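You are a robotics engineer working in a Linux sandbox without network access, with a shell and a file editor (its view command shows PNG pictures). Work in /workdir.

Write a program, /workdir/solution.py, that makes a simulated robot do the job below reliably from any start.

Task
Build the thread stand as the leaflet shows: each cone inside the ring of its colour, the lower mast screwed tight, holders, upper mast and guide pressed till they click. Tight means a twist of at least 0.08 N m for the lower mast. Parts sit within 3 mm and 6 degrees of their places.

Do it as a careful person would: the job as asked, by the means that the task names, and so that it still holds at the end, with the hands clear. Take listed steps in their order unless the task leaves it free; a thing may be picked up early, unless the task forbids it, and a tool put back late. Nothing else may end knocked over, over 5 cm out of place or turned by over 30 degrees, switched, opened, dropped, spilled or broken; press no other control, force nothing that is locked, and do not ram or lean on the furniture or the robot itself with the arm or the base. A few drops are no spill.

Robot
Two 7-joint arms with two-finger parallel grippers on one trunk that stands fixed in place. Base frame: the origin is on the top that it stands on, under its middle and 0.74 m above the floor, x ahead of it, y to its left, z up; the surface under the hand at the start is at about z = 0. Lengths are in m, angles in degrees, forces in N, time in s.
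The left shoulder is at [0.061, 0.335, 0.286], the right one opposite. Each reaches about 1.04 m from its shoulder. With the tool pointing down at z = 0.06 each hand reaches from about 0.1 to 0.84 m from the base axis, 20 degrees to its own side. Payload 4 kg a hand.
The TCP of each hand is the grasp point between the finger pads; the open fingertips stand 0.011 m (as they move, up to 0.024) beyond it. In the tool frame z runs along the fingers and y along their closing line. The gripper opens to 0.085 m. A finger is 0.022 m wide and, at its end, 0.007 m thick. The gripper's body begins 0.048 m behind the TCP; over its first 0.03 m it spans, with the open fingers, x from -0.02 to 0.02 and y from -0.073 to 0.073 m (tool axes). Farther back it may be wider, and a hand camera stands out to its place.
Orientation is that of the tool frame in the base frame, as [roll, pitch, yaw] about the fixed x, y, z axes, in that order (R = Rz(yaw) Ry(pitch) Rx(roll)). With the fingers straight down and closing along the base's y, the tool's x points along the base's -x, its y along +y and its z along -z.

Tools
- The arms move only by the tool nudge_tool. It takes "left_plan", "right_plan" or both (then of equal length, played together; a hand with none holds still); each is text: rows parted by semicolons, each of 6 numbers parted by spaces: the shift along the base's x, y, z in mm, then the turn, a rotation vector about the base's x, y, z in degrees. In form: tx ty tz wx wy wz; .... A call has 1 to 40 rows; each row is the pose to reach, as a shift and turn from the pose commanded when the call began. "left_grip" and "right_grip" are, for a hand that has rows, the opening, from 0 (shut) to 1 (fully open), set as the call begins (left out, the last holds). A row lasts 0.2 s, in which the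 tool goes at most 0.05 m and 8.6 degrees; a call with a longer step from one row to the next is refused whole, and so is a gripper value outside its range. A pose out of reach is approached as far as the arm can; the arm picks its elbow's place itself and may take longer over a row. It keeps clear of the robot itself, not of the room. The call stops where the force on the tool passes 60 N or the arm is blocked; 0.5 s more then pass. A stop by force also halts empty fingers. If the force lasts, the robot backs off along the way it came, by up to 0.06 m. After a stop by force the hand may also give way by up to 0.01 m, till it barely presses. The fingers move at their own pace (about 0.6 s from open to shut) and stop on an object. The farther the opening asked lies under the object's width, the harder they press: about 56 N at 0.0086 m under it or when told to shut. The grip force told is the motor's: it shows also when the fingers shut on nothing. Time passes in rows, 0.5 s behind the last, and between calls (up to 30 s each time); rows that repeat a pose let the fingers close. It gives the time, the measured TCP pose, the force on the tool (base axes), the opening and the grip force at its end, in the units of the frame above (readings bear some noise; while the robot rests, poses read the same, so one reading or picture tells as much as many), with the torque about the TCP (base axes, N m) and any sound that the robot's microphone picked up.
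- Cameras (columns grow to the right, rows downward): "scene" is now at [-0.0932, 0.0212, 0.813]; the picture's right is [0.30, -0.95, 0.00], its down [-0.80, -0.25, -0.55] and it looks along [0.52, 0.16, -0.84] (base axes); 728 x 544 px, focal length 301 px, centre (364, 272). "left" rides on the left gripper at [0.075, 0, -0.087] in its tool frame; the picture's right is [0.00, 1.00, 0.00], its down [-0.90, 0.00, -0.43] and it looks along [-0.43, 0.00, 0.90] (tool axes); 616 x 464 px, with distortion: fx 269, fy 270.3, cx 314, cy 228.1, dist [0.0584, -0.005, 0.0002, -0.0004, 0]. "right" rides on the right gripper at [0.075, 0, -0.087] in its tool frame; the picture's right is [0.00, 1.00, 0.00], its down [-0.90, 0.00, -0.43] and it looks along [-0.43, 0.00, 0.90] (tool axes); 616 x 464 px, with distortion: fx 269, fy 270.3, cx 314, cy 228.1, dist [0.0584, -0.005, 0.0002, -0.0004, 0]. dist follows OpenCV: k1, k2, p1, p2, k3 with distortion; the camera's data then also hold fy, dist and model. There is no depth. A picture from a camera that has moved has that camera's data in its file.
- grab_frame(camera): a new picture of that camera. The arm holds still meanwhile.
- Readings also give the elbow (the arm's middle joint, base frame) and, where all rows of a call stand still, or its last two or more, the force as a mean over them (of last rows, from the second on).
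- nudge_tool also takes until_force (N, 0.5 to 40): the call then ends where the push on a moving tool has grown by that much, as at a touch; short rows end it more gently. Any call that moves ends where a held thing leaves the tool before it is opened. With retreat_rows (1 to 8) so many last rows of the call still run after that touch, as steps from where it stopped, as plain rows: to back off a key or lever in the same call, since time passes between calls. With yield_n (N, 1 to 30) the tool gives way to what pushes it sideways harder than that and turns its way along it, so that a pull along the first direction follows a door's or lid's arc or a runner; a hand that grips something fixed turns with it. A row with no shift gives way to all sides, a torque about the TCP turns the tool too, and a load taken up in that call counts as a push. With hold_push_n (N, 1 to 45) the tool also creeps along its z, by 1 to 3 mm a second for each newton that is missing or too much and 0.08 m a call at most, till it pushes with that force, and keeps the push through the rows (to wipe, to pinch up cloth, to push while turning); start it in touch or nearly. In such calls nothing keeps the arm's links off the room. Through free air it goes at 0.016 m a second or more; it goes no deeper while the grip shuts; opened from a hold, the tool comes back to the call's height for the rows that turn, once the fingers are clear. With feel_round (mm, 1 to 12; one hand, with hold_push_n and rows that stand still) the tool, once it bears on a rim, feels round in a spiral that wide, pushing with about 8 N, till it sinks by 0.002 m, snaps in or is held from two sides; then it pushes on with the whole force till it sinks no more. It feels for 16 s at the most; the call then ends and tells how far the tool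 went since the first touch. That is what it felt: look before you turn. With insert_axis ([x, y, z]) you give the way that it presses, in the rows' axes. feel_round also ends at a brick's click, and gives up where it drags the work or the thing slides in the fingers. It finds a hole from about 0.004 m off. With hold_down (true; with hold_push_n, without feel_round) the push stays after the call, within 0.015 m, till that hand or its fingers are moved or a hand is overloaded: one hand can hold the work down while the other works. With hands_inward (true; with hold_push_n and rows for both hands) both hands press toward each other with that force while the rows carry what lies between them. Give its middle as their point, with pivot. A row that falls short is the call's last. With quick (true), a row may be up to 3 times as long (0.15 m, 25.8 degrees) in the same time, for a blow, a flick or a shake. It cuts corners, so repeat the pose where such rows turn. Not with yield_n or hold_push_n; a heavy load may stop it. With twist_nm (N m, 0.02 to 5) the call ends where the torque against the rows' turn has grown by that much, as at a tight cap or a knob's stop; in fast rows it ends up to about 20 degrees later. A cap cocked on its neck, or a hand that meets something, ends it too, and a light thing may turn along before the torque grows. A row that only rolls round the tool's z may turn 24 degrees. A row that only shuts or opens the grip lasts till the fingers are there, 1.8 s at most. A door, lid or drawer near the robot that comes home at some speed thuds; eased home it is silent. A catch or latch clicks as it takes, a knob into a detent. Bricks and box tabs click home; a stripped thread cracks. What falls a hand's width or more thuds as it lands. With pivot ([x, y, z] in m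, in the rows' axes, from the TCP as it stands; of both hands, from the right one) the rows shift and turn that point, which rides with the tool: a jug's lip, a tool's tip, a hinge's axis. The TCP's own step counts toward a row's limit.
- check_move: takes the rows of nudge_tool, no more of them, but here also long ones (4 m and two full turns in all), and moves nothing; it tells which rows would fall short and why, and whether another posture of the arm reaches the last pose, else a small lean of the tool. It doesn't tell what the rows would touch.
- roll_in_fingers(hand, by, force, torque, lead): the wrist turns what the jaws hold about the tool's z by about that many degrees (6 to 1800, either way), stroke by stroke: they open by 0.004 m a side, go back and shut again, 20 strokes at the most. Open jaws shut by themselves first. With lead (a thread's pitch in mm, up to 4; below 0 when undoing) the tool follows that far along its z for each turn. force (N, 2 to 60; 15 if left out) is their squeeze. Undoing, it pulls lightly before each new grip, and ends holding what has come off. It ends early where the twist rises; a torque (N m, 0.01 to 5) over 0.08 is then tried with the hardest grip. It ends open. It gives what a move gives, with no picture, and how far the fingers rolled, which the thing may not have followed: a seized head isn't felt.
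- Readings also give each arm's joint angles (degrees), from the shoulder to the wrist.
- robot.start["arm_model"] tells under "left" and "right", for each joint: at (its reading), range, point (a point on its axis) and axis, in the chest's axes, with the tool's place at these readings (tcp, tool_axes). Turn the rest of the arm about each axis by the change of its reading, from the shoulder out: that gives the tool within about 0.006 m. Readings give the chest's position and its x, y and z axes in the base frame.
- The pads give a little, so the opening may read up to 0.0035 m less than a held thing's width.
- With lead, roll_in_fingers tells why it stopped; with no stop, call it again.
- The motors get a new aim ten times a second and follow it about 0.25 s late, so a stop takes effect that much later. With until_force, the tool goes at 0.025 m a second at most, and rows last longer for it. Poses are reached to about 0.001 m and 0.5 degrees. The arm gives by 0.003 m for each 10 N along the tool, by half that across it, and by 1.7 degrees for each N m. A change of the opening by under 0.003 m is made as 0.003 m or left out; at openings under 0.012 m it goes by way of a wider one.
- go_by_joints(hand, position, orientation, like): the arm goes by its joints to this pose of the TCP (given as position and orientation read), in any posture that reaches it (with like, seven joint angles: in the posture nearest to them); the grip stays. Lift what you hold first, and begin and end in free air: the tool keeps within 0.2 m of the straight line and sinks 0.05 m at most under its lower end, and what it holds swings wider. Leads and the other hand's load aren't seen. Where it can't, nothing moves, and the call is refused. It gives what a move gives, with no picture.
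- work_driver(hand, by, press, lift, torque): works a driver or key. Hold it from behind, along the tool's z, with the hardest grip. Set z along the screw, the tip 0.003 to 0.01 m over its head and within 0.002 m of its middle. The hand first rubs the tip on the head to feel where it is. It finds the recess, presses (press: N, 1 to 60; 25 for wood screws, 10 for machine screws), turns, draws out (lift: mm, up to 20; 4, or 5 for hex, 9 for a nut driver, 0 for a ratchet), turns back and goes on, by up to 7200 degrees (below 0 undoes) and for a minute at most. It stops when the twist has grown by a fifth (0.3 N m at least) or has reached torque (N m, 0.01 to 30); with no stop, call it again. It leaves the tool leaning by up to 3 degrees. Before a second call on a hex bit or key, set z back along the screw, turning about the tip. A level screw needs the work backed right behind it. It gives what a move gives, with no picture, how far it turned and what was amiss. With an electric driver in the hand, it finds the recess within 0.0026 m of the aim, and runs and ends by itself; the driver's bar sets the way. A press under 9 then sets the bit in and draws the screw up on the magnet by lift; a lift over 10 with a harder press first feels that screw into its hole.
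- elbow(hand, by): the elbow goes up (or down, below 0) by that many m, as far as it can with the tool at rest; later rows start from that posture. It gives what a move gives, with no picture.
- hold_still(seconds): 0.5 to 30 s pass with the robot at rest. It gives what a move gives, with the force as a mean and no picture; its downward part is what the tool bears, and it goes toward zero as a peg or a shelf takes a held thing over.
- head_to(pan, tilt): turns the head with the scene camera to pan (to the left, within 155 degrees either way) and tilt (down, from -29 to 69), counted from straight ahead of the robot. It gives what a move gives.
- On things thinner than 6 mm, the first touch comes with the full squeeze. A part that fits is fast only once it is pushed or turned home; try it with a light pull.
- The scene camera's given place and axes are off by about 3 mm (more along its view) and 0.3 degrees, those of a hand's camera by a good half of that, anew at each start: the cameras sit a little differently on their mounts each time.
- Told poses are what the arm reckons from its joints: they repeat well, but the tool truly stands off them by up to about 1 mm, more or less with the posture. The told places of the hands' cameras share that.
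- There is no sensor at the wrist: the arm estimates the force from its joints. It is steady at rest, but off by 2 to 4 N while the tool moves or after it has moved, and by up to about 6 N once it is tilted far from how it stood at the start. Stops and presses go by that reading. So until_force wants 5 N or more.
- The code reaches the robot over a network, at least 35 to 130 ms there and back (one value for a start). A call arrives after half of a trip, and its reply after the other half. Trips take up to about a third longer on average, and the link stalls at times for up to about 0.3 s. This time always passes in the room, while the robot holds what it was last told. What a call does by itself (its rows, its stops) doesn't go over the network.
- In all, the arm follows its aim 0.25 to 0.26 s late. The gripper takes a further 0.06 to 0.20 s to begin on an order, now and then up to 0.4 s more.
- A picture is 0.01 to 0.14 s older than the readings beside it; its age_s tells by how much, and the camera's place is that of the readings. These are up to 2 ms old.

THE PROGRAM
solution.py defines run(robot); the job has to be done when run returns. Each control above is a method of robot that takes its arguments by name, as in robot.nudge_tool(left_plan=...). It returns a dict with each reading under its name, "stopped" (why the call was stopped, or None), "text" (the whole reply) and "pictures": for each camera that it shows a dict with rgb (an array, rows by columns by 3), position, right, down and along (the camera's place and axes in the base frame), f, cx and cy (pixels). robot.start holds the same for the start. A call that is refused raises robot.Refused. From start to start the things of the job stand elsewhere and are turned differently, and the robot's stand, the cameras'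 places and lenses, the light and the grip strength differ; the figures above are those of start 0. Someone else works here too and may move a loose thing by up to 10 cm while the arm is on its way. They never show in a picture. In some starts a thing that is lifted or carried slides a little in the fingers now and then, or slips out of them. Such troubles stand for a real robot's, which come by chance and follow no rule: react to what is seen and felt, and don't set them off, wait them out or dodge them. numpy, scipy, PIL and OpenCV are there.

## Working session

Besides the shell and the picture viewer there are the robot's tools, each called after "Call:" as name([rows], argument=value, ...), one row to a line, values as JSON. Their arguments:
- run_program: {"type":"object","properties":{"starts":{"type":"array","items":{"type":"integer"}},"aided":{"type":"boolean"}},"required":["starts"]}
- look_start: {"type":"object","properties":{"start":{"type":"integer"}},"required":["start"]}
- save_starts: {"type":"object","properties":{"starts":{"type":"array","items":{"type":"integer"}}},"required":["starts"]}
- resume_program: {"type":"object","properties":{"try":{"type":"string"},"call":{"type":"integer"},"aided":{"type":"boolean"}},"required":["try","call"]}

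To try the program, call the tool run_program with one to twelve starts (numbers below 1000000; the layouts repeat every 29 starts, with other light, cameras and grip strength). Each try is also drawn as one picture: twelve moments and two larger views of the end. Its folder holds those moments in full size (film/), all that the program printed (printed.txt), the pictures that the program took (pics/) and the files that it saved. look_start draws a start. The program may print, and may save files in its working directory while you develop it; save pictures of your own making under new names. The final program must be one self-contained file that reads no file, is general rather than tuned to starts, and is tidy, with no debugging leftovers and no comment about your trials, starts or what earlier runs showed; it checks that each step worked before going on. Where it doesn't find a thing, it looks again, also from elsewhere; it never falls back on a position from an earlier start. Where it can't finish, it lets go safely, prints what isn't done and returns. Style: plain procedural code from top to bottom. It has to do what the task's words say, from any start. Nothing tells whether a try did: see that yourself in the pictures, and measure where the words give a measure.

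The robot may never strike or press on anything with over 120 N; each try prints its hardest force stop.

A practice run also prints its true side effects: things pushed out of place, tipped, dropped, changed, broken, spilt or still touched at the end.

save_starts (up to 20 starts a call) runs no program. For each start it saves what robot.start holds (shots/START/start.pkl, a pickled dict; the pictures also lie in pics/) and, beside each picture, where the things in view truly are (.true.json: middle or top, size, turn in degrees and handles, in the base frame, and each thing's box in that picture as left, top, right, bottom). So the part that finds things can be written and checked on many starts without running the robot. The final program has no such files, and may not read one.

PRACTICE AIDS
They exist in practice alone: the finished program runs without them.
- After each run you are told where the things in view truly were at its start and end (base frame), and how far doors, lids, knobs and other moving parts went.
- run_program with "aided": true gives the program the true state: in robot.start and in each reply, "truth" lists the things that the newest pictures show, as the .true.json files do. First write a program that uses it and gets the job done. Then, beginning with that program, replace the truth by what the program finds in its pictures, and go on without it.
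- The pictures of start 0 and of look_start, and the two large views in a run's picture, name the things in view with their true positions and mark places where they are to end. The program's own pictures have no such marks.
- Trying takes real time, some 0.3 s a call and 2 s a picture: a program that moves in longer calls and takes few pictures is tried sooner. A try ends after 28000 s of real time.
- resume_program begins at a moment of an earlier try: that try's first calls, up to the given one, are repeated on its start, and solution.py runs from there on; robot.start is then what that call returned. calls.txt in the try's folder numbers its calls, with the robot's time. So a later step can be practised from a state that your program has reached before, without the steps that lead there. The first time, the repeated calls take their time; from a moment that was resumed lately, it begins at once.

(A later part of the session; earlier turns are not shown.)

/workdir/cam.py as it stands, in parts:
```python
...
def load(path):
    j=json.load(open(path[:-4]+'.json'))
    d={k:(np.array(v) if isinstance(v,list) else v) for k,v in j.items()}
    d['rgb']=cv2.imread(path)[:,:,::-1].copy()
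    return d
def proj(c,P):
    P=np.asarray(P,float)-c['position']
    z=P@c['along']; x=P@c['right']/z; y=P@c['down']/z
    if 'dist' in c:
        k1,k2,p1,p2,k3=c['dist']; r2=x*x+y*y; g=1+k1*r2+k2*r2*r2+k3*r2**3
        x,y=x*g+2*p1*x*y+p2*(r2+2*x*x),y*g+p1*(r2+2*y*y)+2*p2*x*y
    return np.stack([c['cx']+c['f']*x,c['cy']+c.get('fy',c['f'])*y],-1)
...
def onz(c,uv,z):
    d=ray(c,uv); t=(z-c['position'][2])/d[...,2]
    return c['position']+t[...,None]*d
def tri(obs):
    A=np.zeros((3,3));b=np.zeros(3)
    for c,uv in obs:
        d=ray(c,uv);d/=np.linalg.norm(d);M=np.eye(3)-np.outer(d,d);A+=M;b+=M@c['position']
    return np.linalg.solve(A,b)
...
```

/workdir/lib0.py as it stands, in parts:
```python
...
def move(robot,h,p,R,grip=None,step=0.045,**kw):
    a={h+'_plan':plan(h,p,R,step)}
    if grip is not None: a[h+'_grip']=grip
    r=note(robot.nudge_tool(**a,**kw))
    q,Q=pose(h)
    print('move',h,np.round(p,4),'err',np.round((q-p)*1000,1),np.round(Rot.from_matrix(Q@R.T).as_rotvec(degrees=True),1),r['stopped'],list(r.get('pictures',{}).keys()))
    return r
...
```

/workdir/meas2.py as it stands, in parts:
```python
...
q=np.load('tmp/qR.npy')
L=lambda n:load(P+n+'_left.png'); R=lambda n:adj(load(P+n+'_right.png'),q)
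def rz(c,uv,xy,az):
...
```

View /workdir/tmp/a.jpg

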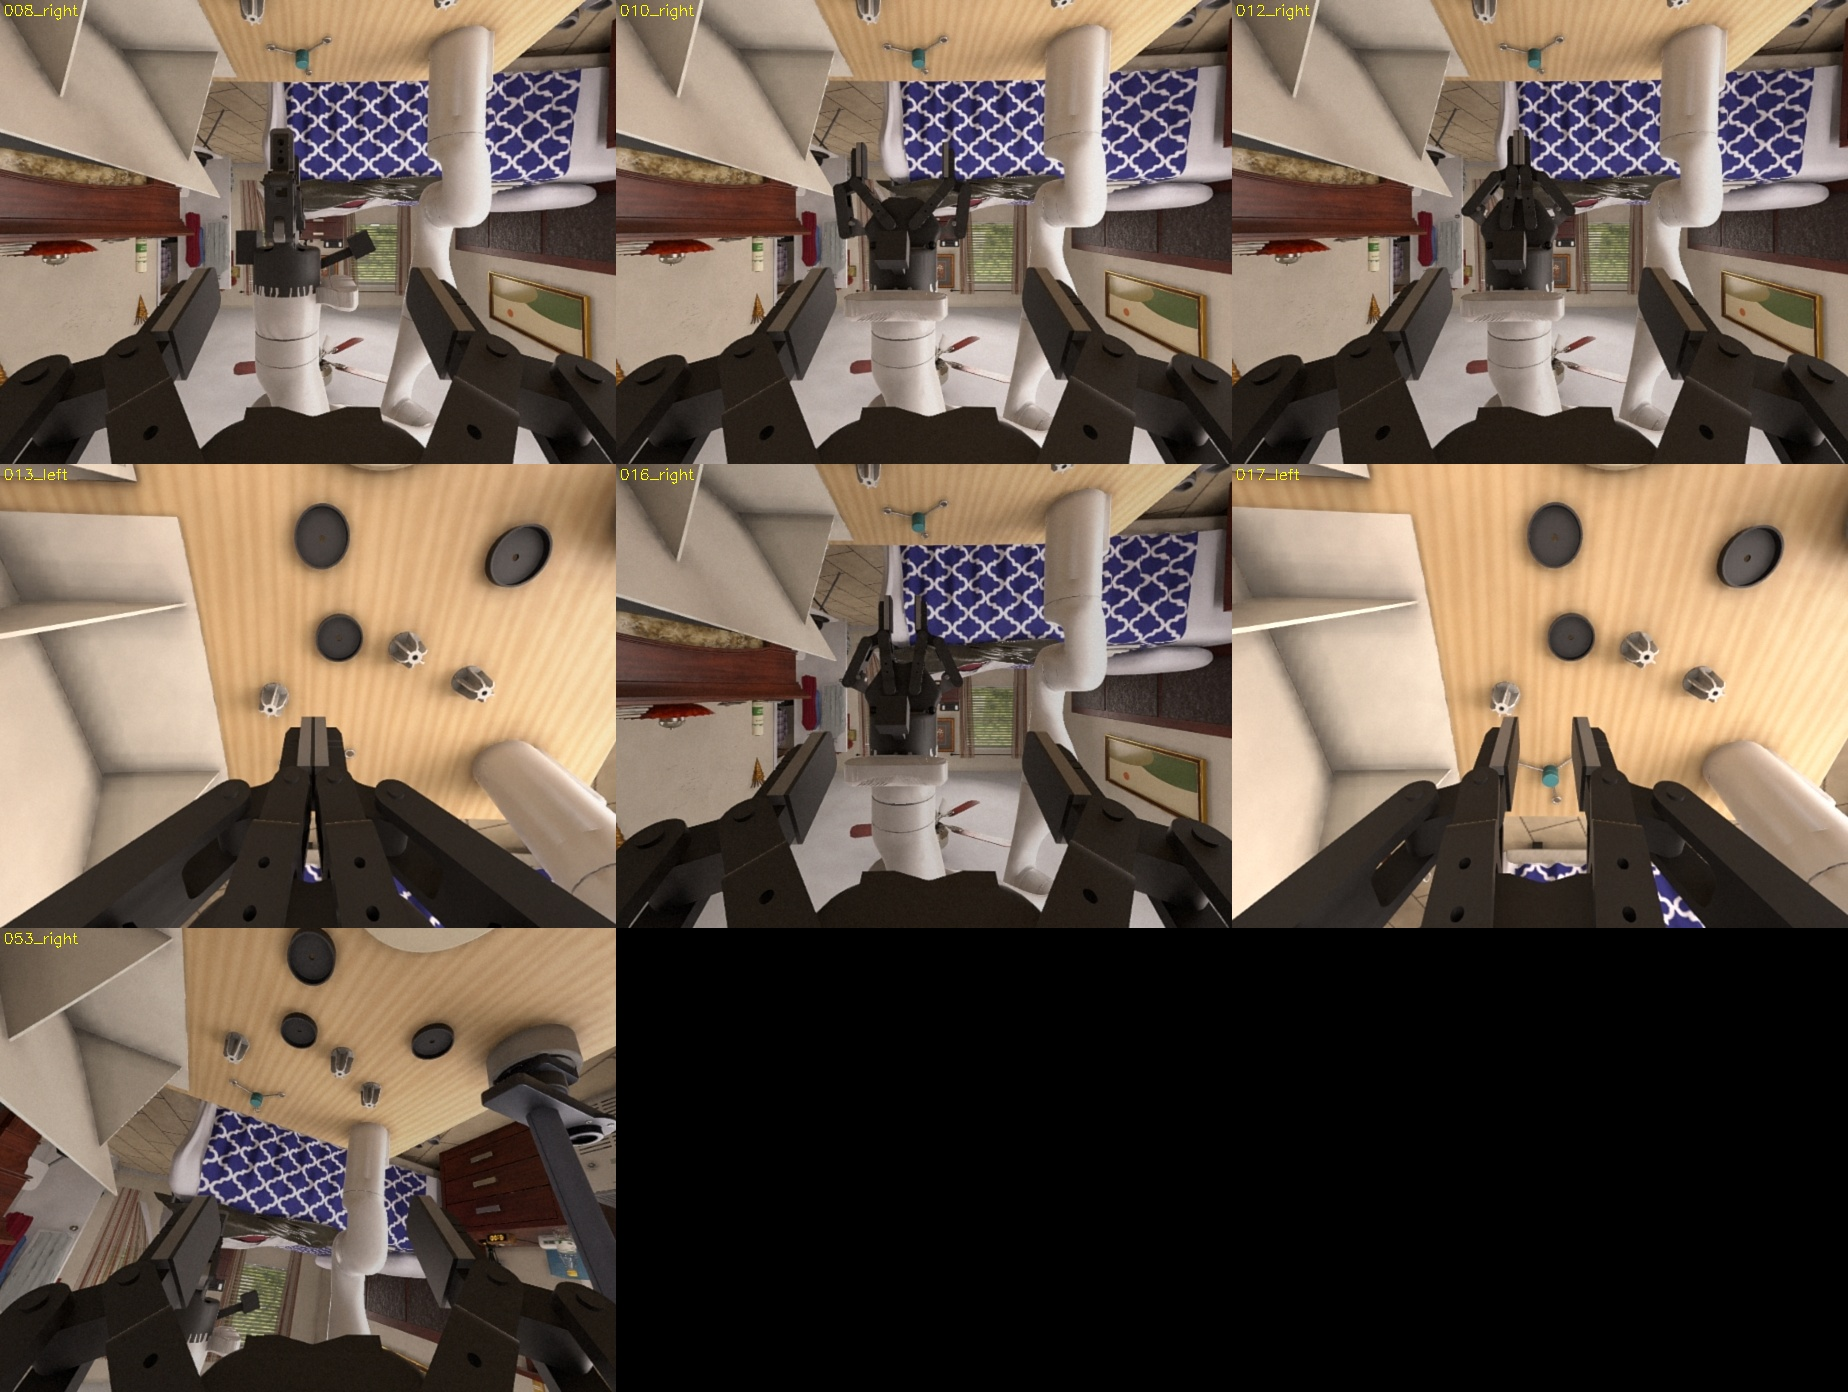

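```bash
cd /workdir; python3 - <<'E'
from cam import *
P='runs/006_start3/pics/'
out=[]
for f,ax in (('008',[-1,0,0]),('010',[1,0,0]),('016',[1,0,0]),('012',[1,0,0])):
    c=load(P+f+'_right.png')
    # rectify onto the plane y=0.12
    s=0.0004
    a=np.arange(-0.11,0.11,s);z=np.arange(0.25,-0.04,-s)
    A,Z=np.meshgrid(a,z)
    Pw=np.stack([0.35+ax[0]*A,0.12+0*A,0.25+Z],-1)
    uv=proj(c,Pw).astype(np.float32)
    im=cv2.remap(c['rgb'][:,:,::-1],uv[...,0],uv[...,1],cv2.INTER_CUBIC)
    im=(255*(im/255.)**0.6).astype(np.uint8)
    for k in range(-100,101,20):
        x=int((k/1000+0.11)/s);cv2.line(im,(x,0),(x,im.shape[0]),(0,200,0),1);cv2.putText(im,str(k),(x,12),0,0.4,(0,0,255),1)
    for k in range(-20,250,20):
        y=int((0.25-k/1000)/s);cv2.line(im,(0,y),(im.shape[1],y),(0,200,0),1);cv2.putText(im,str(k),(0,y),0,0.4,(0,0,255),1)
    out.append(im)
cv2.imwrite('tmp/a.jpg',np.hstack(out))
c=load(P+'053_right.png')
print('post foot',onz(c,[487,135],0.0),onz(c,[535,98],0),onz(c,[578,120],0))
import pickle
c=pickle.load(open('shots/3/start.pkl','rb'))['pictures']['scene']
c2=load(P+'053_right.png')
print(tri([(c,[354,319]),(c2,[482,170])]))
E
```

```text
post foot [0.0310008  0.03924575 0.        ] [ 0.03903889 -0.03246225  0.        ] [-0.04209474 -0.03525888  0.        ]
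[0.07554353 0.0141563  0.09929993]
```

View /workdir/tmp/a.jpg

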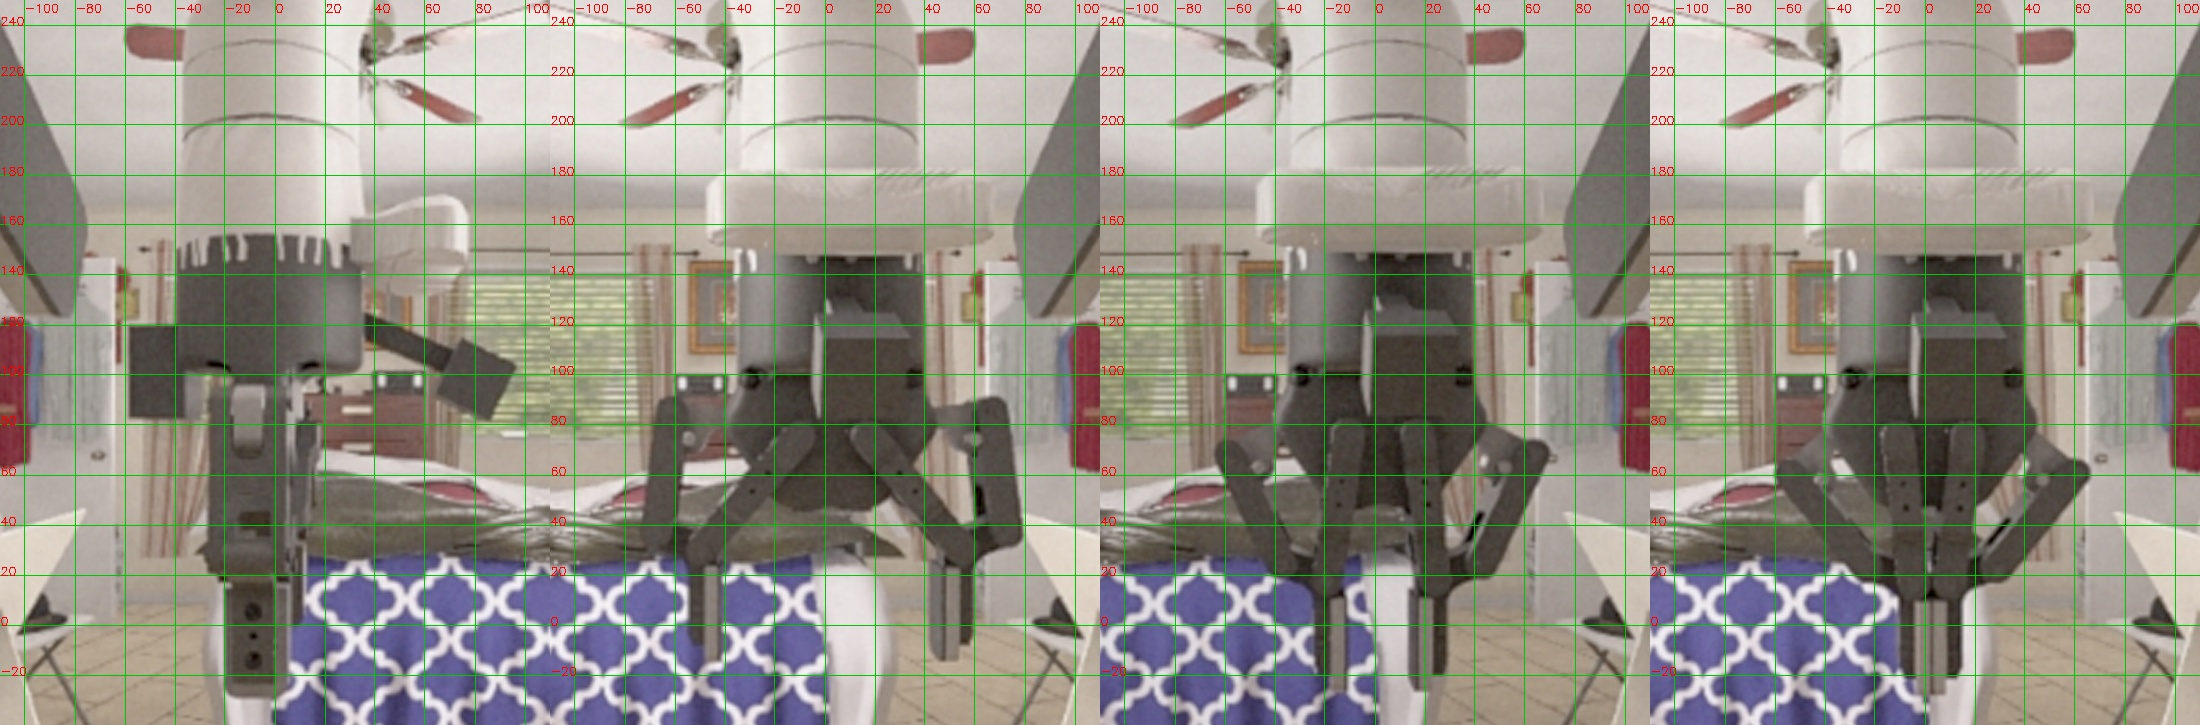

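```bash
mkdir -p /workdir/src; cd /workdir; cat > src/a_head.py <<'E'
"""Builds the three-cone thread stand: lower mast, cups, holders, cones, upper mast, guide."""
import cv2
import numpy as np
from scipy import ndimage
from scipy.optimize import least_squares
from scipy.spatial.transform import Rotation

HANDS = ("left", "right")
UP = np.array([0.0, 0.0, 1.0])
FULL_OPENING = 0.085

# The kit, in metres. A profile lists (radius, height) along a part's axis from its foot.
BASE_RADIUS, BASE_TOP = 0.106, 0.016
RING_CIRCLE, RING_OUTER, RING_INNER = 0.060, 0.0388, 0.0314
SPINDLE_TOP, STUD_TOP = 0.068, 0.028
COLOURS = ("red", "blue", "yellow")
PROFILE = {
    "cup": [(0.0285, 0.0), (0.0285, 0.012)],
    "holder": [(0.0205, 0.0), (0.0195, 0.003), (0.0157, 0.0345), (0.0115, 0.040)],
    "cone": [(0.0245, 0.0), (0.0255, 0.008), (0.019, 0.080), (0.0135, 0.086), (0.0117, 0.100)],
    "lower": [(0.0115, 0.0), (0.0115, 0.015), (0.0075, 0.015), (0.0075, 0.085), (0.004, 0.085), (0.004, 0.099)],
    "upper": [(0.0075, 0.0), (0.0075, 0.074), (0.004, 0.074), (0.004, 0.085)],
    "guide": [(0.0125, 0.0), (0.0125, 0.022)],
}

# What the program knows while it runs: readings, aims, things seen, the map of the room.
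S = {}


class Trouble(Exception):
    """A step did not work."""


def unit(v):
    v = np.asarray(v, float)
    return v / (np.linalg.norm(v, axis=-1, keepdims=True) + 1e-12)


def wrap(angle, period=360.0):
    return (angle + period / 2) % period - period / 2


def heading(angle):
    a = np.radians(angle)
    return np.stack([np.cos(a), np.sin(a), 0 * a], -1)


def bearing(v):
    return np.degrees(np.arctan2(v[..., 1], v[..., 0]))


def turn_matrix(vector):
    return Rotation.from_rotvec(vector, degrees=True).as_matrix()


def turn_vector(matrix):
    return Rotation.from_matrix(matrix).as_rotvec(degrees=True)

E
cat > src/b_arm.py <<'E'

# ---------------------------------------------------------------- the arms
# A pose is (x, y, z, yaw, lean): the TCP, the bearing of the camera's side of the hand, and
# the lean about the closing line, which stays level (positive: the wrist goes to the camera's side).

def frame(q):
    q = np.asarray(q, float)
    yaw, lean = np.radians(q[..., 3]), np.radians(q[..., 4])
    cy, sy, cl, sl = np.cos(yaw), np.sin(yaw), np.cos(lean), np.sin(lean)
    return np.stack([np.stack([cy * cl, sy * cl, -sl], -1), np.stack([sy, -cy, 0 * cy], -1),
                     np.stack([-cy * sl, -sy * sl, -cl], -1)], -1)


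def measured(hand):
    reading = S["reading"]
    axes = Rotation.from_euler("xyz", reading[hand + "_orientation"], degrees=True).as_matrix()
    return np.array(reading[hand + "_position"], float), axes


def pose_of(hand):
    p, axes = measured(hand)
    return np.array([*p, bearing(axes[:, 1]) + 90, np.degrees(np.arctan2(-axes[2, 0], -axes[2, 2]))])


def opening(hand):
    return float(S["reading"][hand + "_gripper_width"])


def command(control, hand=None, **arguments):
    """Calls a control of the robot and keeps its readings; the hand's aim starts anew from them."""
    reply = getattr(S["robot"], control)(**arguments, **({"hand": hand} if hand else {}))
    S["reading"] = {**S["reading"], **reply}
    if hand:
        S["aim"][hand] = measured(hand)
    return reply


def rows_to(hand, path):
    """The poses of a path as rows of shift and turn from the hand's aim."""
    p, axes = S["aim"][hand]
    turns = turn_vector(frame(path) @ axes.T)
    for k in range(1, len(turns)):
        other = turns[k] - 360 * unit(turns[k])
        if np.linalg.norm(other - turns[k - 1]) < np.linalg.norm(turns[k] - turns[k - 1]):
            turns[k] = other
    return ";".join(" ".join("%.2f" % v for v in row) for row in np.hstack([1000 * (path[:, :3] - p), turns]))


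def subdivide(points, step, turn):
    out = [np.asarray(points[0], float)[None]]
    for a, b in zip(points[:-1], points[1:]):
        d = np.asarray(b, float) - a
        n = int(max(1, np.ceil(np.linalg.norm(d[:3]) / step), np.ceil(np.linalg.norm(d[3:]) / turn)))
        out.append(a + np.linspace(0, 1, n + 1)[1:, None] * d)
    return np.vstack(out)


def nudge(hand, path, width=None, **options):
    """One call of nudge_tool along these poses."""
    arguments = {hand + "_plan": rows_to(hand, np.asarray(path, float))}
    if width is not None:
        arguments[hand + "_grip"] = float(np.clip(width / FULL_OPENING, 0, 1))
    reply = command("nudge_tool", **arguments, **options)
    p, axes = measured(hand)
    want_p, want_axes = np.asarray(path[-1][:3], float), frame(path[-1])
    off = turn_vector(axes @ want_axes.T)
    if reply["stopped"] or "hold_push_n" in options:
        S["aim"][hand] = p, axes
    elif abs(S["reading"][hand + "_force"][2]) > 6:
        S["aim"][hand] = want_p, want_axes
    elif np.linalg.norm(p - want_p) > 0.003 or np.linalg.norm(off) > 2:
        S["aim"][hand] = p, axes
    else:
        S["aim"][hand] = want_p + 0.35 * (p - want_p), turn_matrix(0.35 * off) @ want_axes
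    return reply


def follow(hand, points, width=None, step=0.04, **options):
    """Moves through the given poses; returns the last reply, which tells of a stop."""
    here = pose_of(hand)
    here[3] = points[0][3] + wrap(here[3] - points[0][3])
    path = subdivide([here] + list(points), step, 7.4)[1:]
    for piece in np.array_split(path, int(np.ceil(len(path) / 38))):
        reply = nudge(hand, piece, width, **options)
        if reply["stopped"]:
            break
    return reply


def set_opening(hand, width):
    p, axes = S["aim"][hand]
    reply = command("nudge_tool", **{hand + "_plan": "0 0 0 0 0 0;0 0 0 0 0 0;0 0 0 0 0 0;0 0 0 0 0 0",
                                     hand + "_grip": float(np.clip(width / FULL_OPENING, 0, 1))})
    return reply


def raised(q, by):
    return np.asarray(q, float) + [0, 0, by, 0, 0]


def in_reach(hand, points):
    """Asks the robot whether it can go through these poses from where it is."""
    here = pose_of(hand)
    here[3] = points[0][3] + wrap(here[3] - points[0][3])
    path = subdivide([here] + list(points), 0.25, 30)[1:]
    try:
        return "short" not in S["robot"].check_move(**{hand + "_plan": rows_to(hand, path[:40])})["text"]
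    except S["robot"].Refused:
        return False


def read_arm_model(start):
    S["arm"] = {}
    chest, axes = np.array(start["chest position"]), np.array(start["chest axes"]).T
    for hand in HANDS:
        model = start["arm_model"][hand]
        points = np.array(model["point"]) @ axes.T + chest
        tcp = axes @ model["tcp"] + chest
        S["arm"][hand] = {"shoulder": np.array([points[0, 0], points[0, 1], points[1, 2]]),
                          "links": [np.linalg.norm(a - b) for a, b in
                                    ((points[3], points[1]), (points[5], points[3]), (tcp, points[5]))]}


def posture(hand, q):
    """Elbow, wrist, roll angle and the least angle left to a joint's end, with the elbow at its highest."""
    arm, axes = S["arm"][hand], frame(q)
    upper, fore, tool = arm["links"]
    wrist = q[..., :3] - tool * axes[..., 2]
    span = wrist - arm["shoulder"]
    length = np.linalg.norm(span, axis=-1)
    fold = (length ** 2 - upper ** 2 - fore ** 2) / (2 * upper * fore)
    bend = np.degrees(np.arccos(np.clip(fold, -1, 1))) - 200 * np.maximum(fold - 1, 0)
    rise = np.arccos(np.clip((upper ** 2 + length ** 2 - fore ** 2) / (2 * upper * length), -1, 1))[..., None]
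    across = unit(np.cross(UP, span))
    elbow = arm["shoulder"] + upper * (np.cos(rise) * unit(span) + np.sin(rise) * np.cross(unit(span), across))
    forearm = unit(wrist - elbow)
    hinge = unit(np.cross(forearm, axes[..., 2]))
    pitch = np.degrees(np.arccos(np.clip((forearm * axes[..., 2]).sum(-1), -1, 1)))
    twist = np.degrees(np.arccos(np.clip((hinge * across).sum(-1), -1, 1)))
    roll = np.degrees(np.arctan2((hinge * axes[..., 0]).sum(-1), -(hinge * axes[..., 1]).sum(-1)))
    spare = np.minimum.reduce([4 * (143.5 - bend), bend - 14, 114 - pitch, 2 * (pitch - 9), 125 - twist,
                               165 - abs(bearing(span)), 200 * (np.hypot(span[..., 0], span[..., 1]) - 0.14)])
    return elbow, wrist, roll, spare


def fingertip(width):
    """How far the fingertips stand beyond the TCP at this opening."""
    return 0.024 - 0.051 * (1 - np.sqrt(1 - ((width / 2 - 0.0045) / 0.057) ** 2))


def hand_balls(width):
    """The hand as balls (x, y, z, radius, wanted gap) in the tool frame; the first 16 are the pads."""
    tip, half = fingertip(width), width / 2
    balls = [(x, side * (half + 0.005 + 0.0007 * k), tip - 0.0055 - 0.010 * k, 0.0057, 0.001)
             for side in (-1, 1) for x in (-0.0055, 0.0055) for k in range(4)]
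    knee = np.array([0.052 + 0.14 * width, -0.062 - 0.22 * width])
    for side in (-1, 1):
        for x in (-0.007, 0.007):
            balls.append((x, side * (half + 0.009), tip - 0.048, 0.012, 0.004))
            for t in (0.0, 0.5, 1.0):
                y, z = (1 - t) * np.array([half + 0.019, tip - 0.051]) + t * knee
                balls.append((x, side * y, z, 0.013, 0.004))
        balls += [(0, side * 0.02, -0.068, 0.022, 0.004), (0, side * 0.028, -0.09, 0.024, 0.006),
                  (0.052, side * 0.028, -0.155, 0.027, 0.008)]
    balls += [(0, 0, -0.068, 0.022, 0.004), (0, 0, -0.125, 0.044, 0.006), (-0.044, 0, -0.096, 0.019, 0.005),
              (-0.044, 0, -0.110, 0.019, 0.005), (0.081, 0, -0.097, 0.021, 0.005), (0.052, 0, -0.113, 0.012, 0.005)]
    balls += [(0, 0, -h, 0.04, 0.008) for h in (0.165, 0.2, 0.235)] + [(0, 0, -h, 0.05, 0.01) for h in (0.27, 0.31)]
    return np.array(balls)

E
cat > src/c_room.py <<'E'

# ---------------------------------------------------------------- what the hand must keep clear of

CELL = 0.01
GRID_LOW = np.array([-0.5, -1.2, 0.005])
GRID_SHAPE = (170, 240, 32)


def radius_at(kind, height):
    radii, heights = np.array(PROFILE[kind]).T
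    return np.interp(height, heights, radii)


def length_of(kind):
    return PROFILE[kind][-1][1]


def spindle(k):
    """The foot of a spindle, counted round the base from the red ring."""
    base = S["base"]
    return base["foot"] + RING_CIRCLE * heading(base["yaw"] + 120 * k) + BASE_TOP * UP


def rods_of(thing):
    """A thing as flat-ended rods (from, to, radius)."""
    foot, axis, kind = thing["foot"], thing["axis"], thing["kind"]
    if kind == "base":
        return [(foot, foot + BASE_TOP * UP, BASE_RADIUS), (foot, foot + STUD_TOP * UP, 0.004)] + [
            (spindle(k), spindle(k) + (SPINDLE_TOP - BASE_TOP) * UP, 0.003) for k in range(3)]
    if kind == "block":
        along = heading(thing["yaw"])
        pegs = [foot + side * 0.028 * along for side in (-1, 1)]
        return [(foot + t * along, foot + t * along + 0.012 * UP, 0.022) for t in np.linspace(-0.034, 0.034, 5)] + [
            (peg, peg + 0.022 * UP, 0.004) for peg in pegs]
    rods = [(foot + z0 * axis, foot + z1 * axis, max(r0, r1))
            for (r0, z0), (r1, z1) in zip(PROFILE[kind][:-1], PROFILE[kind][1:]) if z1 > z0]
    if kind == "guide":
        hub = foot + 0.011 * axis
        rods += [(hub, hub + 0.067 * heading(thing["yaw"] + 120 * k), 0.004) for k in range(3)]
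    return rods


def rod_gap(points, rods):
    """Distance of each point to the nearest rod."""
    gap = np.full(points.shape[:-1], 1.0)
    low, high = points.reshape(-1, 3).min(0), points.reshape(-1, 3).max(0)
    for a, b, radius in rods:
        if np.any(np.minimum(a, b) - radius - 0.08 > high) or np.any(np.maximum(a, b) + radius + 0.08 < low):
            continue
        d = points - (a + b) / 2
        along = d @ unit(b - a)
        side = np.sqrt(np.maximum(np.einsum("...i,...i", d, d) - along ** 2, 0)) - radius
        end = abs(along) - np.linalg.norm(b - a) / 2
        gap = np.minimum(gap, np.hypot(np.maximum(side, 0), np.maximum(end, 0)) + np.minimum(np.maximum(side, end), 0))
    return gap


def map_gap(points):
    index = (points.reshape(-1, 3) - GRID_LOW) / CELL
    over = np.maximum(index[:, 2] - GRID_SHAPE[2] + 1, 0) * CELL
    return (ndimage.map_coordinates(S["room"], index.T, order=1, mode="nearest") + 0.7 * over).reshape(points.shape[:-1])


def body_rods(hand):
    """The head's post and the other arm."""
    other = HANDS[hand == "left"]
    shoulder, (tcp, axes) = S["arm"][other]["shoulder"], measured(other)
    elbow, wrist = np.array(S["reading"][other + "_elbow"]), tcp - 0.31 * axes[:, 2]
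    return [(np.zeros(3), 0.1 * UP, 0.052), (np.array([-0.06, 0, 0.1]), np.array([0.075, 0, 0.1]), 0.026),
            (np.array([0.0, 0, 0.1]), np.array([-0.08, 0, 0.9]), 0.025),
            (shoulder * [1, 1, 0], shoulder + 0.05 * UP, 0.05), (shoulder, elbow + 0.12 * (elbow - shoulder), 0.055),
            (elbow, wrist + 0.12 * (wrist - elbow), 0.055), (wrist, tcp + 0.02 * axes[:, 2], 0.09)]


def slack(hand, q, width, skip=(), load=None):
    """For each pose, the room to spare between the arm and all else (below 0: too near or out of reach)."""
    q = np.asarray(q, float)
    balls = hand_balls(width)
    if load is not None:
        balls = np.vstack([balls, load])
    elbow, wrist, roll, spare = posture(hand, q)
    points = q[..., None, :3] + np.einsum("...ij,bj->...bi", frame(q), balls[:, :3])
    radius, wanted = balls[:, 3], balls[:, 4]
    rods = [rod for thing in S["things"] if not any(thing is other for other in skip) for rod in rods_of(thing)]
    shoulder = S["arm"][hand]["shoulder"]
    column = [(shoulder * [1, 1, 0], shoulder + 0.05 * UP, 0.05)]
    gap = np.minimum.reduce([rod_gap(points, rods) - wanted, map_gap(points) - 0.006,
                             rod_gap(points, body_rods(hand) + column) - 0.012]) - radius
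    gap = np.minimum(gap, np.where(wanted > 0.003, points[..., 2] - radius - wanted, 1)).min(-1)
    t = np.linspace(0, 1, 6)[:, None]
    links = np.concatenate([wrist[..., None, :] * (1 - t) + elbow[..., None, :] * t,
                            elbow[..., None, :] * (1 - t[1:4]) + shoulder * t[1:4]], -2)
    gap = np.minimum(gap, np.minimum(rod_gap(links, body_rods(hand)) - 0.06, map_gap(links) - 0.07).min(-1))
    return np.minimum(gap, 0.002 * spare)


def roll_spare(hand, q):
    return 166 - abs(posture(hand, np.asarray(q, float))[2])


def path_slack(hand, points, width, skip=(), load=None):
    """The least room to spare on a path, excused near its ends as far as the ends themselves lack it."""
    path = subdivide(points, 0.02, 10)
    roll = np.unwrap(posture(hand, path)[2], period=360)
    if abs(roll[0]) > 120 and S["arm"][hand]["roll sign"] * S["reading"][hand + "_joint angles"][6] * roll[0] < 0:
        roll -= 360 * np.sign(roll[0])
    if np.any(abs(roll) > max(168, abs(roll[0]) + 3)) or abs(roll[-1]) > 168:
        return -1.0
    room = slack(hand, path, width, skip, load)
    travelled = np.r_[0, np.cumsum(np.linalg.norm(np.diff(path * [1, 1, 1, 0.002, 0.002], axis=0), axis=1))]
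    wanted = np.minimum.reduce([0.012 + 0 * room, room[0] - 0.003 + 0.15 * travelled,
                                room[-1] - 0.003 + 0.15 * (travelled[-1] - travelled)])
    return float((room - wanted).min())


def routes(hand, start, goal):
    """Ways from one pose to another, the plain ones first."""
    shoulder = S["arm"][hand]["shoulder"]
    rng = np.random.default_rng(0)
    ends = [np.r_[goal[:3], start[3] + wrap(goal[3] - start[3]) + lap, goal[4]] for lap in (0, 360, -360)]
    ends = [end for end in ends if abs(end[3] - start[3]) < 520]
    a, b = start[:3] - shoulder, goal[:3] - shoulder
    for end in ends:
        yield [start, end]
    lowest = max(start[2], goal[2])
    for height in [lowest] + [h for h in (0.09, 0.13, 0.17, 0.21, 0.25, 0.30, 0.35, 0.41) if h > lowest + 0.015]:
        for end in ends:
            first, last = np.r_[start[:2], height, start[3:]], np.r_[end[:2], height, end[3:]]
            yield [start, first, last, end]
            t = np.linspace(0, 1, 6)[1:-1]
            for bulge in (0.0, 0.1, -0.1):
                reach = np.hypot(*a[:2]) * (1 - t) + np.hypot(*b[:2]) * t + bulge * np.sin(np.pi * t)
                arc = first + t[:, None] * (last - first)
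                arc[:, :2] = (shoulder + reach[:, None] * heading(bearing(a) * (1 - t) + bearing(b) * t))[:, :2]
                yield [start, first, *arc, last, end]
    for _ in range(400):
        end = ends[rng.integers(len(ends))]
        side = rng.uniform(min(bearing(a), bearing(b)) - 30, max(bearing(a), bearing(b)) + 30)
        middle = (shoulder + rng.uniform(0.25, 0.6) * heading(side))[:2]
        height = rng.uniform(0.18, 0.42)
        yield [start, raised(start, rng.uniform(0, max(height - start[2], 0))),
               np.r_[middle, height, start[3], start[4] * rng.integers(2)], np.r_[middle, height, end[3], end[4] * rng.integers(2)],
               raised(end, rng.uniform(0, max(height - end[2], 0))), end]


def find_route(hand, goal, width, skip=(), load=None, then=()):
    """A clear way to the goal that the robot can go, and on through the poses of `then`; or None."""
    start, refusals = pose_of(hand), 0
    for points in routes(hand, start, np.asarray(goal, float)):
        if path_slack(hand, points, width, skip, load) < 0:
            continue
        points = [b for a, b in zip(points[:-1], points[1:]) if np.any(abs(b - a) > 1e-6)] or points[-1:]
        onward = [np.r_[q[:3], points[-1][3] + wrap(q[3] - points[-1][3]), q[4]] for q in then]
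        if in_reach(hand, points + onward):
            return points
        refusals += 1
        if refusals >= 3:
            break
    return None


def lift_elbow(hand):
    top = posture(hand, pose_of(hand))[0][2]
    if S["reading"][hand + "_elbow"][2] < top - 0.04:
        command("elbow", hand, by=float(top - S["reading"][hand + "_elbow"][2]))


def travel(hand, goal, width=None, skip=(), load=None, then=()):
    """Goes to the goal through free air; False if there is no way."""
    points = find_route(hand, goal, max(opening(hand), width or 0), skip, load, then)
    if points is None:
        return False
    reply = follow(hand, points, width)
    if reply["stopped"]:
        raise Trouble("the %s hand was stopped on its way: %s" % (hand, reply["stopped"]))
    if np.linalg.norm(measured(hand)[0] - goal[:3]) > 0.01:
        raise Trouble("the %s hand fell short" % hand)
    return True


def park(hand):
    """Puts an arm out of the way, high up beside the robot."""
    if S["parked"].get(hand):
        return
    side = 1 if hand == "left" else -1
    lift_elbow(hand)
    for swing in (105, 85, 125):
        place = S["arm"][hand]["shoulder"] + 0.27 * heading(side * swing)
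        roll = wrap(pose_of(hand)[3] - bearing(measured(hand)[0] - S["arm"][hand]["shoulder"]))
        if travel(hand, np.array([place[0], place[1], 0.36, side * swing + np.clip(roll, -60, 60), 0])):
            S["parked"][hand] = True
            return
    raise Trouble("the %s arm finds no way aside" % hand)


def use(hand):
    """Clears the other arm away and readies this one."""
    park(HANDS[hand == "left"])
    S["parked"][hand] = False
    lift_elbow(hand)

E
python3 - <<'E'
import pickle,numpy as np
exec(open('src/a_head.py').read()+open('src/b_arm.py').read()+open('src/c_room.py').read())
for s in range(0,29,2):
    d=pickle.load(open(f'shots/{s}/start.pkl','rb'));S['reading']=d;read_arm_model(d)
    for h in HANDS:
        e,w,r,sp=posture(h,pose_of(h));print(s,h,np.round(e-d[h+'_elbow'],2),round(float(r)),d[h+'_joint angles'],round(float(sp)),np.round(S['arm'][h]['links'],4))
E
```

```text
0 left [-0.05  0.1   0.02] 160 [9.3, 32.8, 51.9, 78.8, -25.6, 80.5, -137.8] 38 [0.4208 0.3145 0.3095]
0 right [-0.01  0.01  0.  ] 136 [42.6, 17.6, -1.8, 80.0, 0.5, 82.4, 135.6] 32 [0.4208 0.3145 0.3095]
2 left [-0.02  0.03  0.  ] 146 [-21.7, 25.7, 19.8, 84.1, -8.9, 71.8, -137.5] 43 [0.4208 0.3144 0.3095]
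2 right [-0.  0.  0.] 131 [48.5, 24.5, 0.1, 81.0, 0.0, 74.6, 131.6] 40 [0.4208 0.3145 0.3095]
4 left [-0.03 -0.04  0.  ] -150 [11.6, 20.5, -26.2, 79.4, 8.9, 82.1, 142.5] 32 [0.4208 0.3144 0.3095]
4 right [-0.05  0.08  0.01] 159 [-21.9, 18.7, -60.1, 85.5, 16.2, 85.1, 142.0] 31 [0.4209 0.3144 0.3095]
6 left [-0.09 -0.16  0.05] -163 [-39.3, 30.3, -85.3, 99.5, 30.8, 79.5, 128.5] 43 [0.4208 0.3144 0.3095]
6 right [-0.06  0.13  0.04] 166 [-23.0, 32.0, -63.2, 80.6, 28.4, 84.3, 140.7] 36 [0.4209 0.3144 0.3095]
8 left [-0.02  0.03  0.  ] 151 [-3.6, 12.4, 31.6, 94.5, -6.7, 75.0, -143.7] 39 [0.4208 0.3144 0.3095]
8 right [-0.01  0.01 -0.  ] 133 [46.4, 21.8, -0.5, 80.9, 0.2, 77.3, 133.0] 37 [0.4208 0.3144 0.3095]
10 left [-0.09 -0.13  0.04] -160 [-33.6, 27.2, -82.2, 87.9, 26.9, 88.4, 131.5] 32 [0.4209 0.3144 0.3095]
10 right [-0.05  0.13  0.03] 168 [-24.7, 31.8, -59.6, 88.9, 28.0, 75.5, 141.8] 45 [0.4209 0.3144 0.3095]
12 left [-0.01  0.03  0.  ] 162 [7.9, 10.4, 31.6, 98.0, -5.7, 73.1, -155.1] 41 [0.4208 0.3144 0.3095]
12 right [-0.  0.  0.] 130 [49.7, 25.0, 0.1, 76.5, -0.1, 78.5, 130.4] 36 [0.4208 0.3144 0.3095]
14 left [-0.03 -0.06  0.01] -160 [-14.5, 16.2, -43.6, 99.7, 11.9, 68.8, 147.7] 46 [0.4208 0.3144 0.3095]
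14 right [-0.04  0.06  0.01] 150 [8.4, 24.0, -30.9, 88.4, 12.7, 71.1, 138.7] 44 [0.4208 0.3144 0.3095]
16 left [-0.03 -0.04  0.01] -151 [19.0, 36.3, -22.8, 54.8, 13.3, 91.1, 142.4] 24 [0.4208 0.3144 0.3095]
16 right [-0.02 -0.11  0.02] -175 [27.8, 30.1, 54.5, 79.9, -24.3, 82.2, -153.9] 36 [0.4208 0.3145 0.3095]
18 left [-0.03  0.04  0.  ] 144 [-17.1, 22.8, 29.4, 76.3, -11.1, 83.7, -134.3] 31 [0.4208 0.3144 0.3095]
18 right [-0.  0.  0.] 129 [52.2, 26.5, 2.0, 74.6, -0.9, 78.8, 129.6] 35 [0.4208 0.3145 0.3095]
20 left [-0.06 -0.19  0.06] 179 [-55.6, 33.1, -90.6, 91.6, 33.2, 88.9, 144.1] 36 [0.4209 0.3145 0.3095]
20 right [-0.02  0.02  0.  ] 138 [33.9, 16.1, -10.8, 84.6, 3.0, 79.6, 135.1] 34 [0.4208 0.3144 0.3095]
22 left [-0.01  0.02  0.  ] 164 [1.9, 12.9, 22.8, 87.7, -5.0, 80.4, -158.8] 34 [0.4208 0.3144 0.3095]
22 right [-0.01  0.   -0.  ] 134 [45.0, 20.9, -0.7, 85.0, 0.2, 74.1, 134.3] 40 [0.4208 0.3144 0.3095]
24 left [-0.03  0.    0.  ] 91 [-77.6, 24.8, 17.3, 83.1, -7.4, 73.2, -84.4] 41 [0.4207 0.3145 0.3095]
24 right [-0.  0.  0.] 133 [47.3, 20.7, 0.8, 73.0, -0.3, 86.3, 133.5] 28 [0.4208 0.3144 0.3095]
26 left [-0.05 -0.16  0.05] -175 [-35.7, 35.8, -73.3, 80.9, 34.1, 87.8, 144.5] 35 [0.4208 0.3144 0.3095]
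26 right [-0.02  0.02  0.  ] 137 [34.4, 16.5, -10.9, 83.6, 3.1, 80.1, 134.6] 34 [0.4208 0.3144 0.3095]
28 left [-0.03 -0.04  0.  ] -144 [23.8, 28.3, -19.6, 78.7, 9.5, 74.4, 136.2] 40 [0.4208 0.3144 0.3095]
28 right [-0.07  0.18  0.06] 176 [-46.5, 34.4, -86.2, 88.3, 34.3, 89.2, 140.6] 35 [0.4209 0.3144 0.3095]
```

```bash
cd /workdir; python3 - <<'E'
s=open('src/b_arm.py').read()
s=s.replace('''                          "links": [np''','''                          "roll sign": -np.sign(np.dot(model["axis"][6], model["tool_axes"][2])),
                          "links": [np''')
open('src/b_arm.py','w').write(s)
E
cat > src/e_grasp.py <<'E'

# ---------------------------------------------------------------- choosing grips

# Height on the part where the pads' middle line meets its axis, that point's distance from
# the fingertips, and the part's width there.
GRIP = {"cup": (0.0075, 0.0055, 0.057), "holder": (0.026, 0.010, 0.0325), "cone": (0.078, 0.008, 0.0398),
        "lower": (0.072, 0.012, 0.015), "upper": (0.062, 0.012, 0.015), "guide": (0.019, 0.006, 0.025)}
LYING_GRIP = {"lower": (0.050, 0.010, 0.015)}


def upright(thing):
    return thing["axis"][2] > 0.9


def grip_poses(thing, yaws, leans):
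    """Poses that take the thing between the pads, and its width there."""
    height, depth, width = (GRIP if upright(thing) else LYING_GRIP)[thing["kind"]]
    yaw, lean = (a.ravel() for a in np.meshgrid(np.asarray(yaws, float), np.asarray(leans, float)))
    q = np.column_stack([np.zeros((len(yaw), 3)), yaw, lean])
    point = thing["foot"] + height * thing["axis"]
    depth = depth + 0.006 * abs(np.sin(np.radians(lean)))
    q[:, :3] = point - (fingertip(width) - depth)[:, None] * frame(q)[..., 2]
    corner = q[:, 2] - fingertip(width) * np.cos(np.radians(lean)) - 0.011 * abs(np.sin(np.radians(lean)))
    q[:, 2] += np.maximum(0, thing.get("floor", 0.0) + 0.002 - corner)
    return q, width


def grip_yaws(thing):
    if not upright(thing):
        return bearing(thing["axis"]) + np.array([0, 180])
    if thing["kind"] in ("holder", "guide"):
        return thing["yaw"] + np.arange(0, 360, 60)
    return np.arange(0, 360, 10)


def in_hand(thing, p, axes):
    """The thing's place in the frame of a tool at p."""
    return {"kind": thing["kind"], "foot": axes.T @ (thing["foot"] - p), "axis": axes.T @ thing["axis"],
            "mark": axes.T @ heading(thing.get("yaw", 0.0))}


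def load_balls(held):
    """A held thing as balls in the tool frame."""
    kind, balls = held["kind"], []
    side = np.cross(held["axis"], held["mark"])
    if kind == "cup":
        balls = [(*(held["foot"] + 0.006 * held["axis"] + 0.022 * (np.cos(a) * held["mark"] + np.sin(a) * side)), 0.007)
                 for a in np.radians(np.arange(0, 360, 30))]
    else:
        for height in np.arange(0.004, length_of(kind), 0.012):
            radius = radius_at(kind, height)
            balls.append((*(held["foot"] + max(height, 0.7 * radius) * held["axis"]), radius))
    if kind == "guide":
        balls += [(*(held["foot"] + 0.011 * held["axis"] + r * (np.cos(a) * held["mark"] + np.sin(a) * side)), 0.008)
                  for a in np.radians([0, 120, 240]) for r in (0.03, 0.045, 0.06)]
    return np.array([(*ball, 0.002) for ball in balls])


def set_poses(held, foot, yaws):
    """Poses that stand the held thing upright with its foot at this place."""
    q = np.zeros((len(yaws), 5))
    q[:, 3], q[:, 4] = yaws, np.degrees(np.arctan2(-held["axis"][0], -held["axis"][2]))
    q[:, :3] = foot - frame(q) @ held["foot"]
    return q


def column_slack(hand, q, heights, widths, skip=()):
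    """The least room to spare at these poses and straight above them, at each opening."""
    stack = q[None] + np.asarray(heights)[:, None, None] * np.array([0, 0, 1, 0, 0])
    room = np.minimum.reduce([slack(hand, stack, width, skip) for width in widths])
    return np.minimum(room, 0.002 * roll_spare(hand, stack)).min(0)

E
cat > src/dev_truth.py <<'E'
import time
def truth_things(tr):
    names={'cone cup':'cup','cone holder':'holder','lower mast':'lower','upper mast':'upper','thread guide':'guide','thread stand base':'base','peg block':'block'}
    S['things']=[];occ=np.zeros(GRID_SHAPE,bool)
    G=np.stack(np.meshgrid(*[GRID_LOW[k]+CELL*np.arange(GRID_SHAPE[k]) for k in range(3)],indexing='ij'),-1)
    for t in tr:
        c=np.array(t['centre']);n=t['name']
        if 'leaflet' in n:
            d=G-c;a=d@heading(t['yaw']);b=d@heading(t['yaw']+90)
            occ|=(abs(a)<0.21)&(abs(b)<0.097)&(G[...,2]<0.27);continue
        kind='cone' if 'thread cone' in n else names.get(n)
        if not kind: continue
        th={'kind':kind,'foot':np.array([c[0],c[1],t['foot_top_z'][0] if not t['tilt'] else 0]),'axis':UP.copy(),'yaw':t['yaw']}
        if kind=='cone': th['colour']=n.split()[0]
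        if kind=='base': th['yaw']-=90;S['base']=th
        S['things'].append(th)
    S['room']=ndimage.distance_transform_edt(~occ)*CELL-CELL/2
def say(tag,r,hand):
    extra={k:v for k,v in r.items() if not any(k.startswith(p) for p in ('left_','right_','chest','head','pictures','text','truth','time_s','left joints','right joints'))}
    print('%6.1f'%S['reading']['time_s'],tag,np.round(1000*pose_of(hand)[:3],1),np.round(pose_of(hand)[3:],1),'F',r.get(hand+'_force'),'T',r.get(hand+'_wrist_torque'),'w',r.get(hand+'_gripper_width'),r.get(hand+'_finger_force'),extra)
E
cat > src/dev_mech.py <<'E'
def pick(hand,th,leans,under):
    q,w=grip_poses(th,grip_yaws(th),leans)
    wo=min(w+0.02,0.085)
    r=column_slack(hand,q,[0,0.02,0.05],[w,wo],[th])
    sc=np.minimum(r,0.015)-abs(posture(hand,q)[2])*2e-5
    k=sc.argmax();print('pick',th['kind'],q[k],r[k]);q=q[k]
    assert travel(hand,raised(q,0.07),wo,then=[q])
    S['robot'].grab_frame(camera=hand)
    say('down',follow(hand,[q],step=0.02),hand)
    S['robot'].grab_frame(camera=hand)
    say('grip',set_opening(hand,max(w-under,0)),hand)
    held=in_hand(th,*measured(hand));held['foot'][1]=0
    say('lift',follow(hand,[raised(q,0.05)],step=0.02),hand)
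    S['robot'].grab_frame(camera=hand)
    return held,w
def hover(hand,th,held,w,foot,up,skip=()):
    q=set_poses(held,foot,np.arange(0,360,10))
    r=column_slack(hand,q,[0,0.02,0.04],[w,w+0.012],[th,*skip])
    sc=np.minimum(r,0.015)-abs(posture(hand,q)[2])*2e-5
    k=sc.argmax();print('place',q[k],r[k]);q=q[k]
    assert travel(hand,raised(q,up+0.02),skip=[th],load=load_balls(held),then=[q])
    say('hover',follow(hand,[raised(q,up)],step=0.01),hand)
    S['robot'].grab_frame(camera=hand)
    return q
def run(robot):
    S.update(robot=robot,reading=dict(robot.start),parked={})
    read_arm_model(robot.start);S['aim']={h:measured(h) for h in HANDS}
    truth_things(robot.start['truth'])
    S['base']['foot'][:2]=[0.2838,-0.1373];S['base']['yaw']=178.7
    m=[t for t in S['things'] if t['kind']=='lower'][0]
    m['foot']=np.array([0.4305,-0.380,0.0115]);m['axis']=unit([-0.0896,0.0433,0.0105])
    h='right';t0=time.time()
    use(h);print('parked',time.time()-t0)
    held,w=pick(h,m,[-45,45],0.01)
    spot=np.array([0.42,-0.22,0])
    q=hover(h,m,held,w,spot,0.01)
    say('touch',follow(h,[raised(q,-0.006)],step=0.004,until_force=6),h)
    say('open',set_opening(h,0.035),h)
    say('up',follow(h,[raised(q,0.09)],step=0.02),h)
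    robot.grab_frame(camera=h)
    m['foot']=spot;m['axis']=UP.copy()
    held,w=pick(h,m,[0],0.01)
    q=hover(h,m,held,w,S['base']['foot']+BASE_TOP*UP,0.018)
    say('touch',follow(h,[raised(q,-0.003)],step=0.003,until_force=8),h)
    robot.grab_frame(camera=h)
    print(time.time()-t0)
E
cat src/a_head.py src/b_arm.py src/c_room.py src/e_grasp.py src/dev_truth.py src/dev_mech.py > solution.py
```

```text
(no output)
```

Call:
run_program(starts=[3], aided=true)

```text
start 3: the program crashed; ended at 24 s after 13 calls; force stops 0; side effects: mb rest was pushed out of place; ts low is still touched; picture: runs/007_start3/film.png
truly, at the start (base frame, m): thread stand base middle [0.283, -0.137, 0.034], turned -91.0 degrees; cone cup middle [0.319, 0.129, 0.006], turned -60.0 degrees; red thread cone middle [0.361, -0.461, 0.05], turned 55.0 degrees; cone cup middle [0.133, 0.045, 0.006], turned -134.0 degrees; blue thread cone middle [0.453, -0.479, 0.05], turned 29.0 degrees; cone cup middle [0.341, 0.023, 0.006], turned -104.0 degrees; yellow thread cone middle [0.159, -0.365, 0.05], turned -85.0 degrees; cone holder middle [0.235, 0.143, 0.02], turned -155.0 degrees; cone holder middle [0.146, 0.189, 0.02], turned 107.0 degrees; cone holder middle [0.407, 0.211, 0.02], turned -49.0 degrees; lower mast middle [0.385, -0.358, 0.016], turned -102.0 degrees; upper mast middle [0.336, -0.346, 0.055], turned -80.0 degrees; thread guide middle [0.357, 0.342, 0.011], turned 70.0 degrees; music box leaflet middle [0.586, 0.215, 0.133], turned 90.0 degrees; thread stand leaflet middle [0.615, -0.232, 0.133], turned -90.0 degrees; peg block middle [0.332, -0.318, 0.011], turned -80.0 degrees
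truly, at the end (base frame, m): thread stand base middle [0.283, -0.137, 0.034], turned -91.0 degrees; cone cup middle [0.319, 0.129, 0.006], turned -60.0 degrees; red thread cone middle [0.361, -0.461, 0.05], turned 55.0 degrees; cone cup middle [0.133, 0.045, 0.006], turned -134.0 degrees; blue thread cone middle [0.453, -0.479, 0.05], turned 29.0 degrees; cone cup middle [0.341, 0.023, 0.006], turned -104.0 degrees; yellow thread cone middle [0.159, -0.365, 0.05], turned -85.0 degrees; cone holder middle [0.235, 0.143, 0.02], turned -155.0 degrees; cone holder middle [0.146, 0.189, 0.02], turned 107.0 degrees; cone holder middle [0.407, 0.211, 0.02], turned -49.0 degrees; lower mast middle [0.39, -0.313, 0.071], turned -8.0 degrees; upper mast middle [0.335, -0.348, 0.055], turned -74.0 degrees; thread guide middle [0.357, 0.342, 0.011], turned 70.0 degrees; peg block middle [0.331, -0.319, 0.011], turned -81.0 degrees; thread stand leaflet middle [0.726, -0.19, 0.133], turned -72.0 degrees; main shaft middle [0.628, -0.62, 0.06], turned 90.0 degrees
parked 6.151646137237549
pick lower [ 3.91896893e-01 -3.61344704e-01  2.66987547e-02  3.34207429e+02
  4.50000000e+01] -0.05843063143758386
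  17.8 down [ 391.8 -361.7   26.5] [-25.6  44.9] F [-0.1, -0.6, -0.2] T [0.09, -0.17, 0.06] w 0.0353 0.1 {'stopped': None}
  19.6 grip [ 391.7 -361.6   26.6] [-25.6  44.9] F [-0.2, -0.6, -0.4] T [0.08, -0.18, 0.04] w 0.0149 49.8 {'stopped': None}
  20.8 lift [ 391.8 -361.2   77.1] [-25.6  44.8] F [-1.0, -0.8, -1.8] T [0.17, -0.2, -0.18] w 0.0149 49.8 {'stopped': None}
place [ 4.14744813e-01 -2.10897750e-01  4.42887926e-02  1.20000000e+02
  1.28876677e+02] -0.21028153217469142
Traceback (most recent call last):
  File "solution.py", line 557, in run
    q=hover(h,m,held,w,spot,0.01)
  File "solution.py", line 542, in hover
    assert travel(hand,raised(q,up+0.02),skip=[th],load=load_balls(held),then=[q])
           ~~~~~~^^^^^^^^^^^^^^^^^^^^^^^^^^^^^^^^^^^^^^^^^^^^^^^^^^^^^^^^^^^^^^^^^
  File "solution.py", line 403, in travel
    raise Trouble("the %s hand was stopped on its way: %s" % (hand, reply["stopped"]))
<run_path>.Trouble: the right hand was stopped on its way: stopped in row 9 (right hand): the arm was blocked; the commanded pose is now the measured one
```

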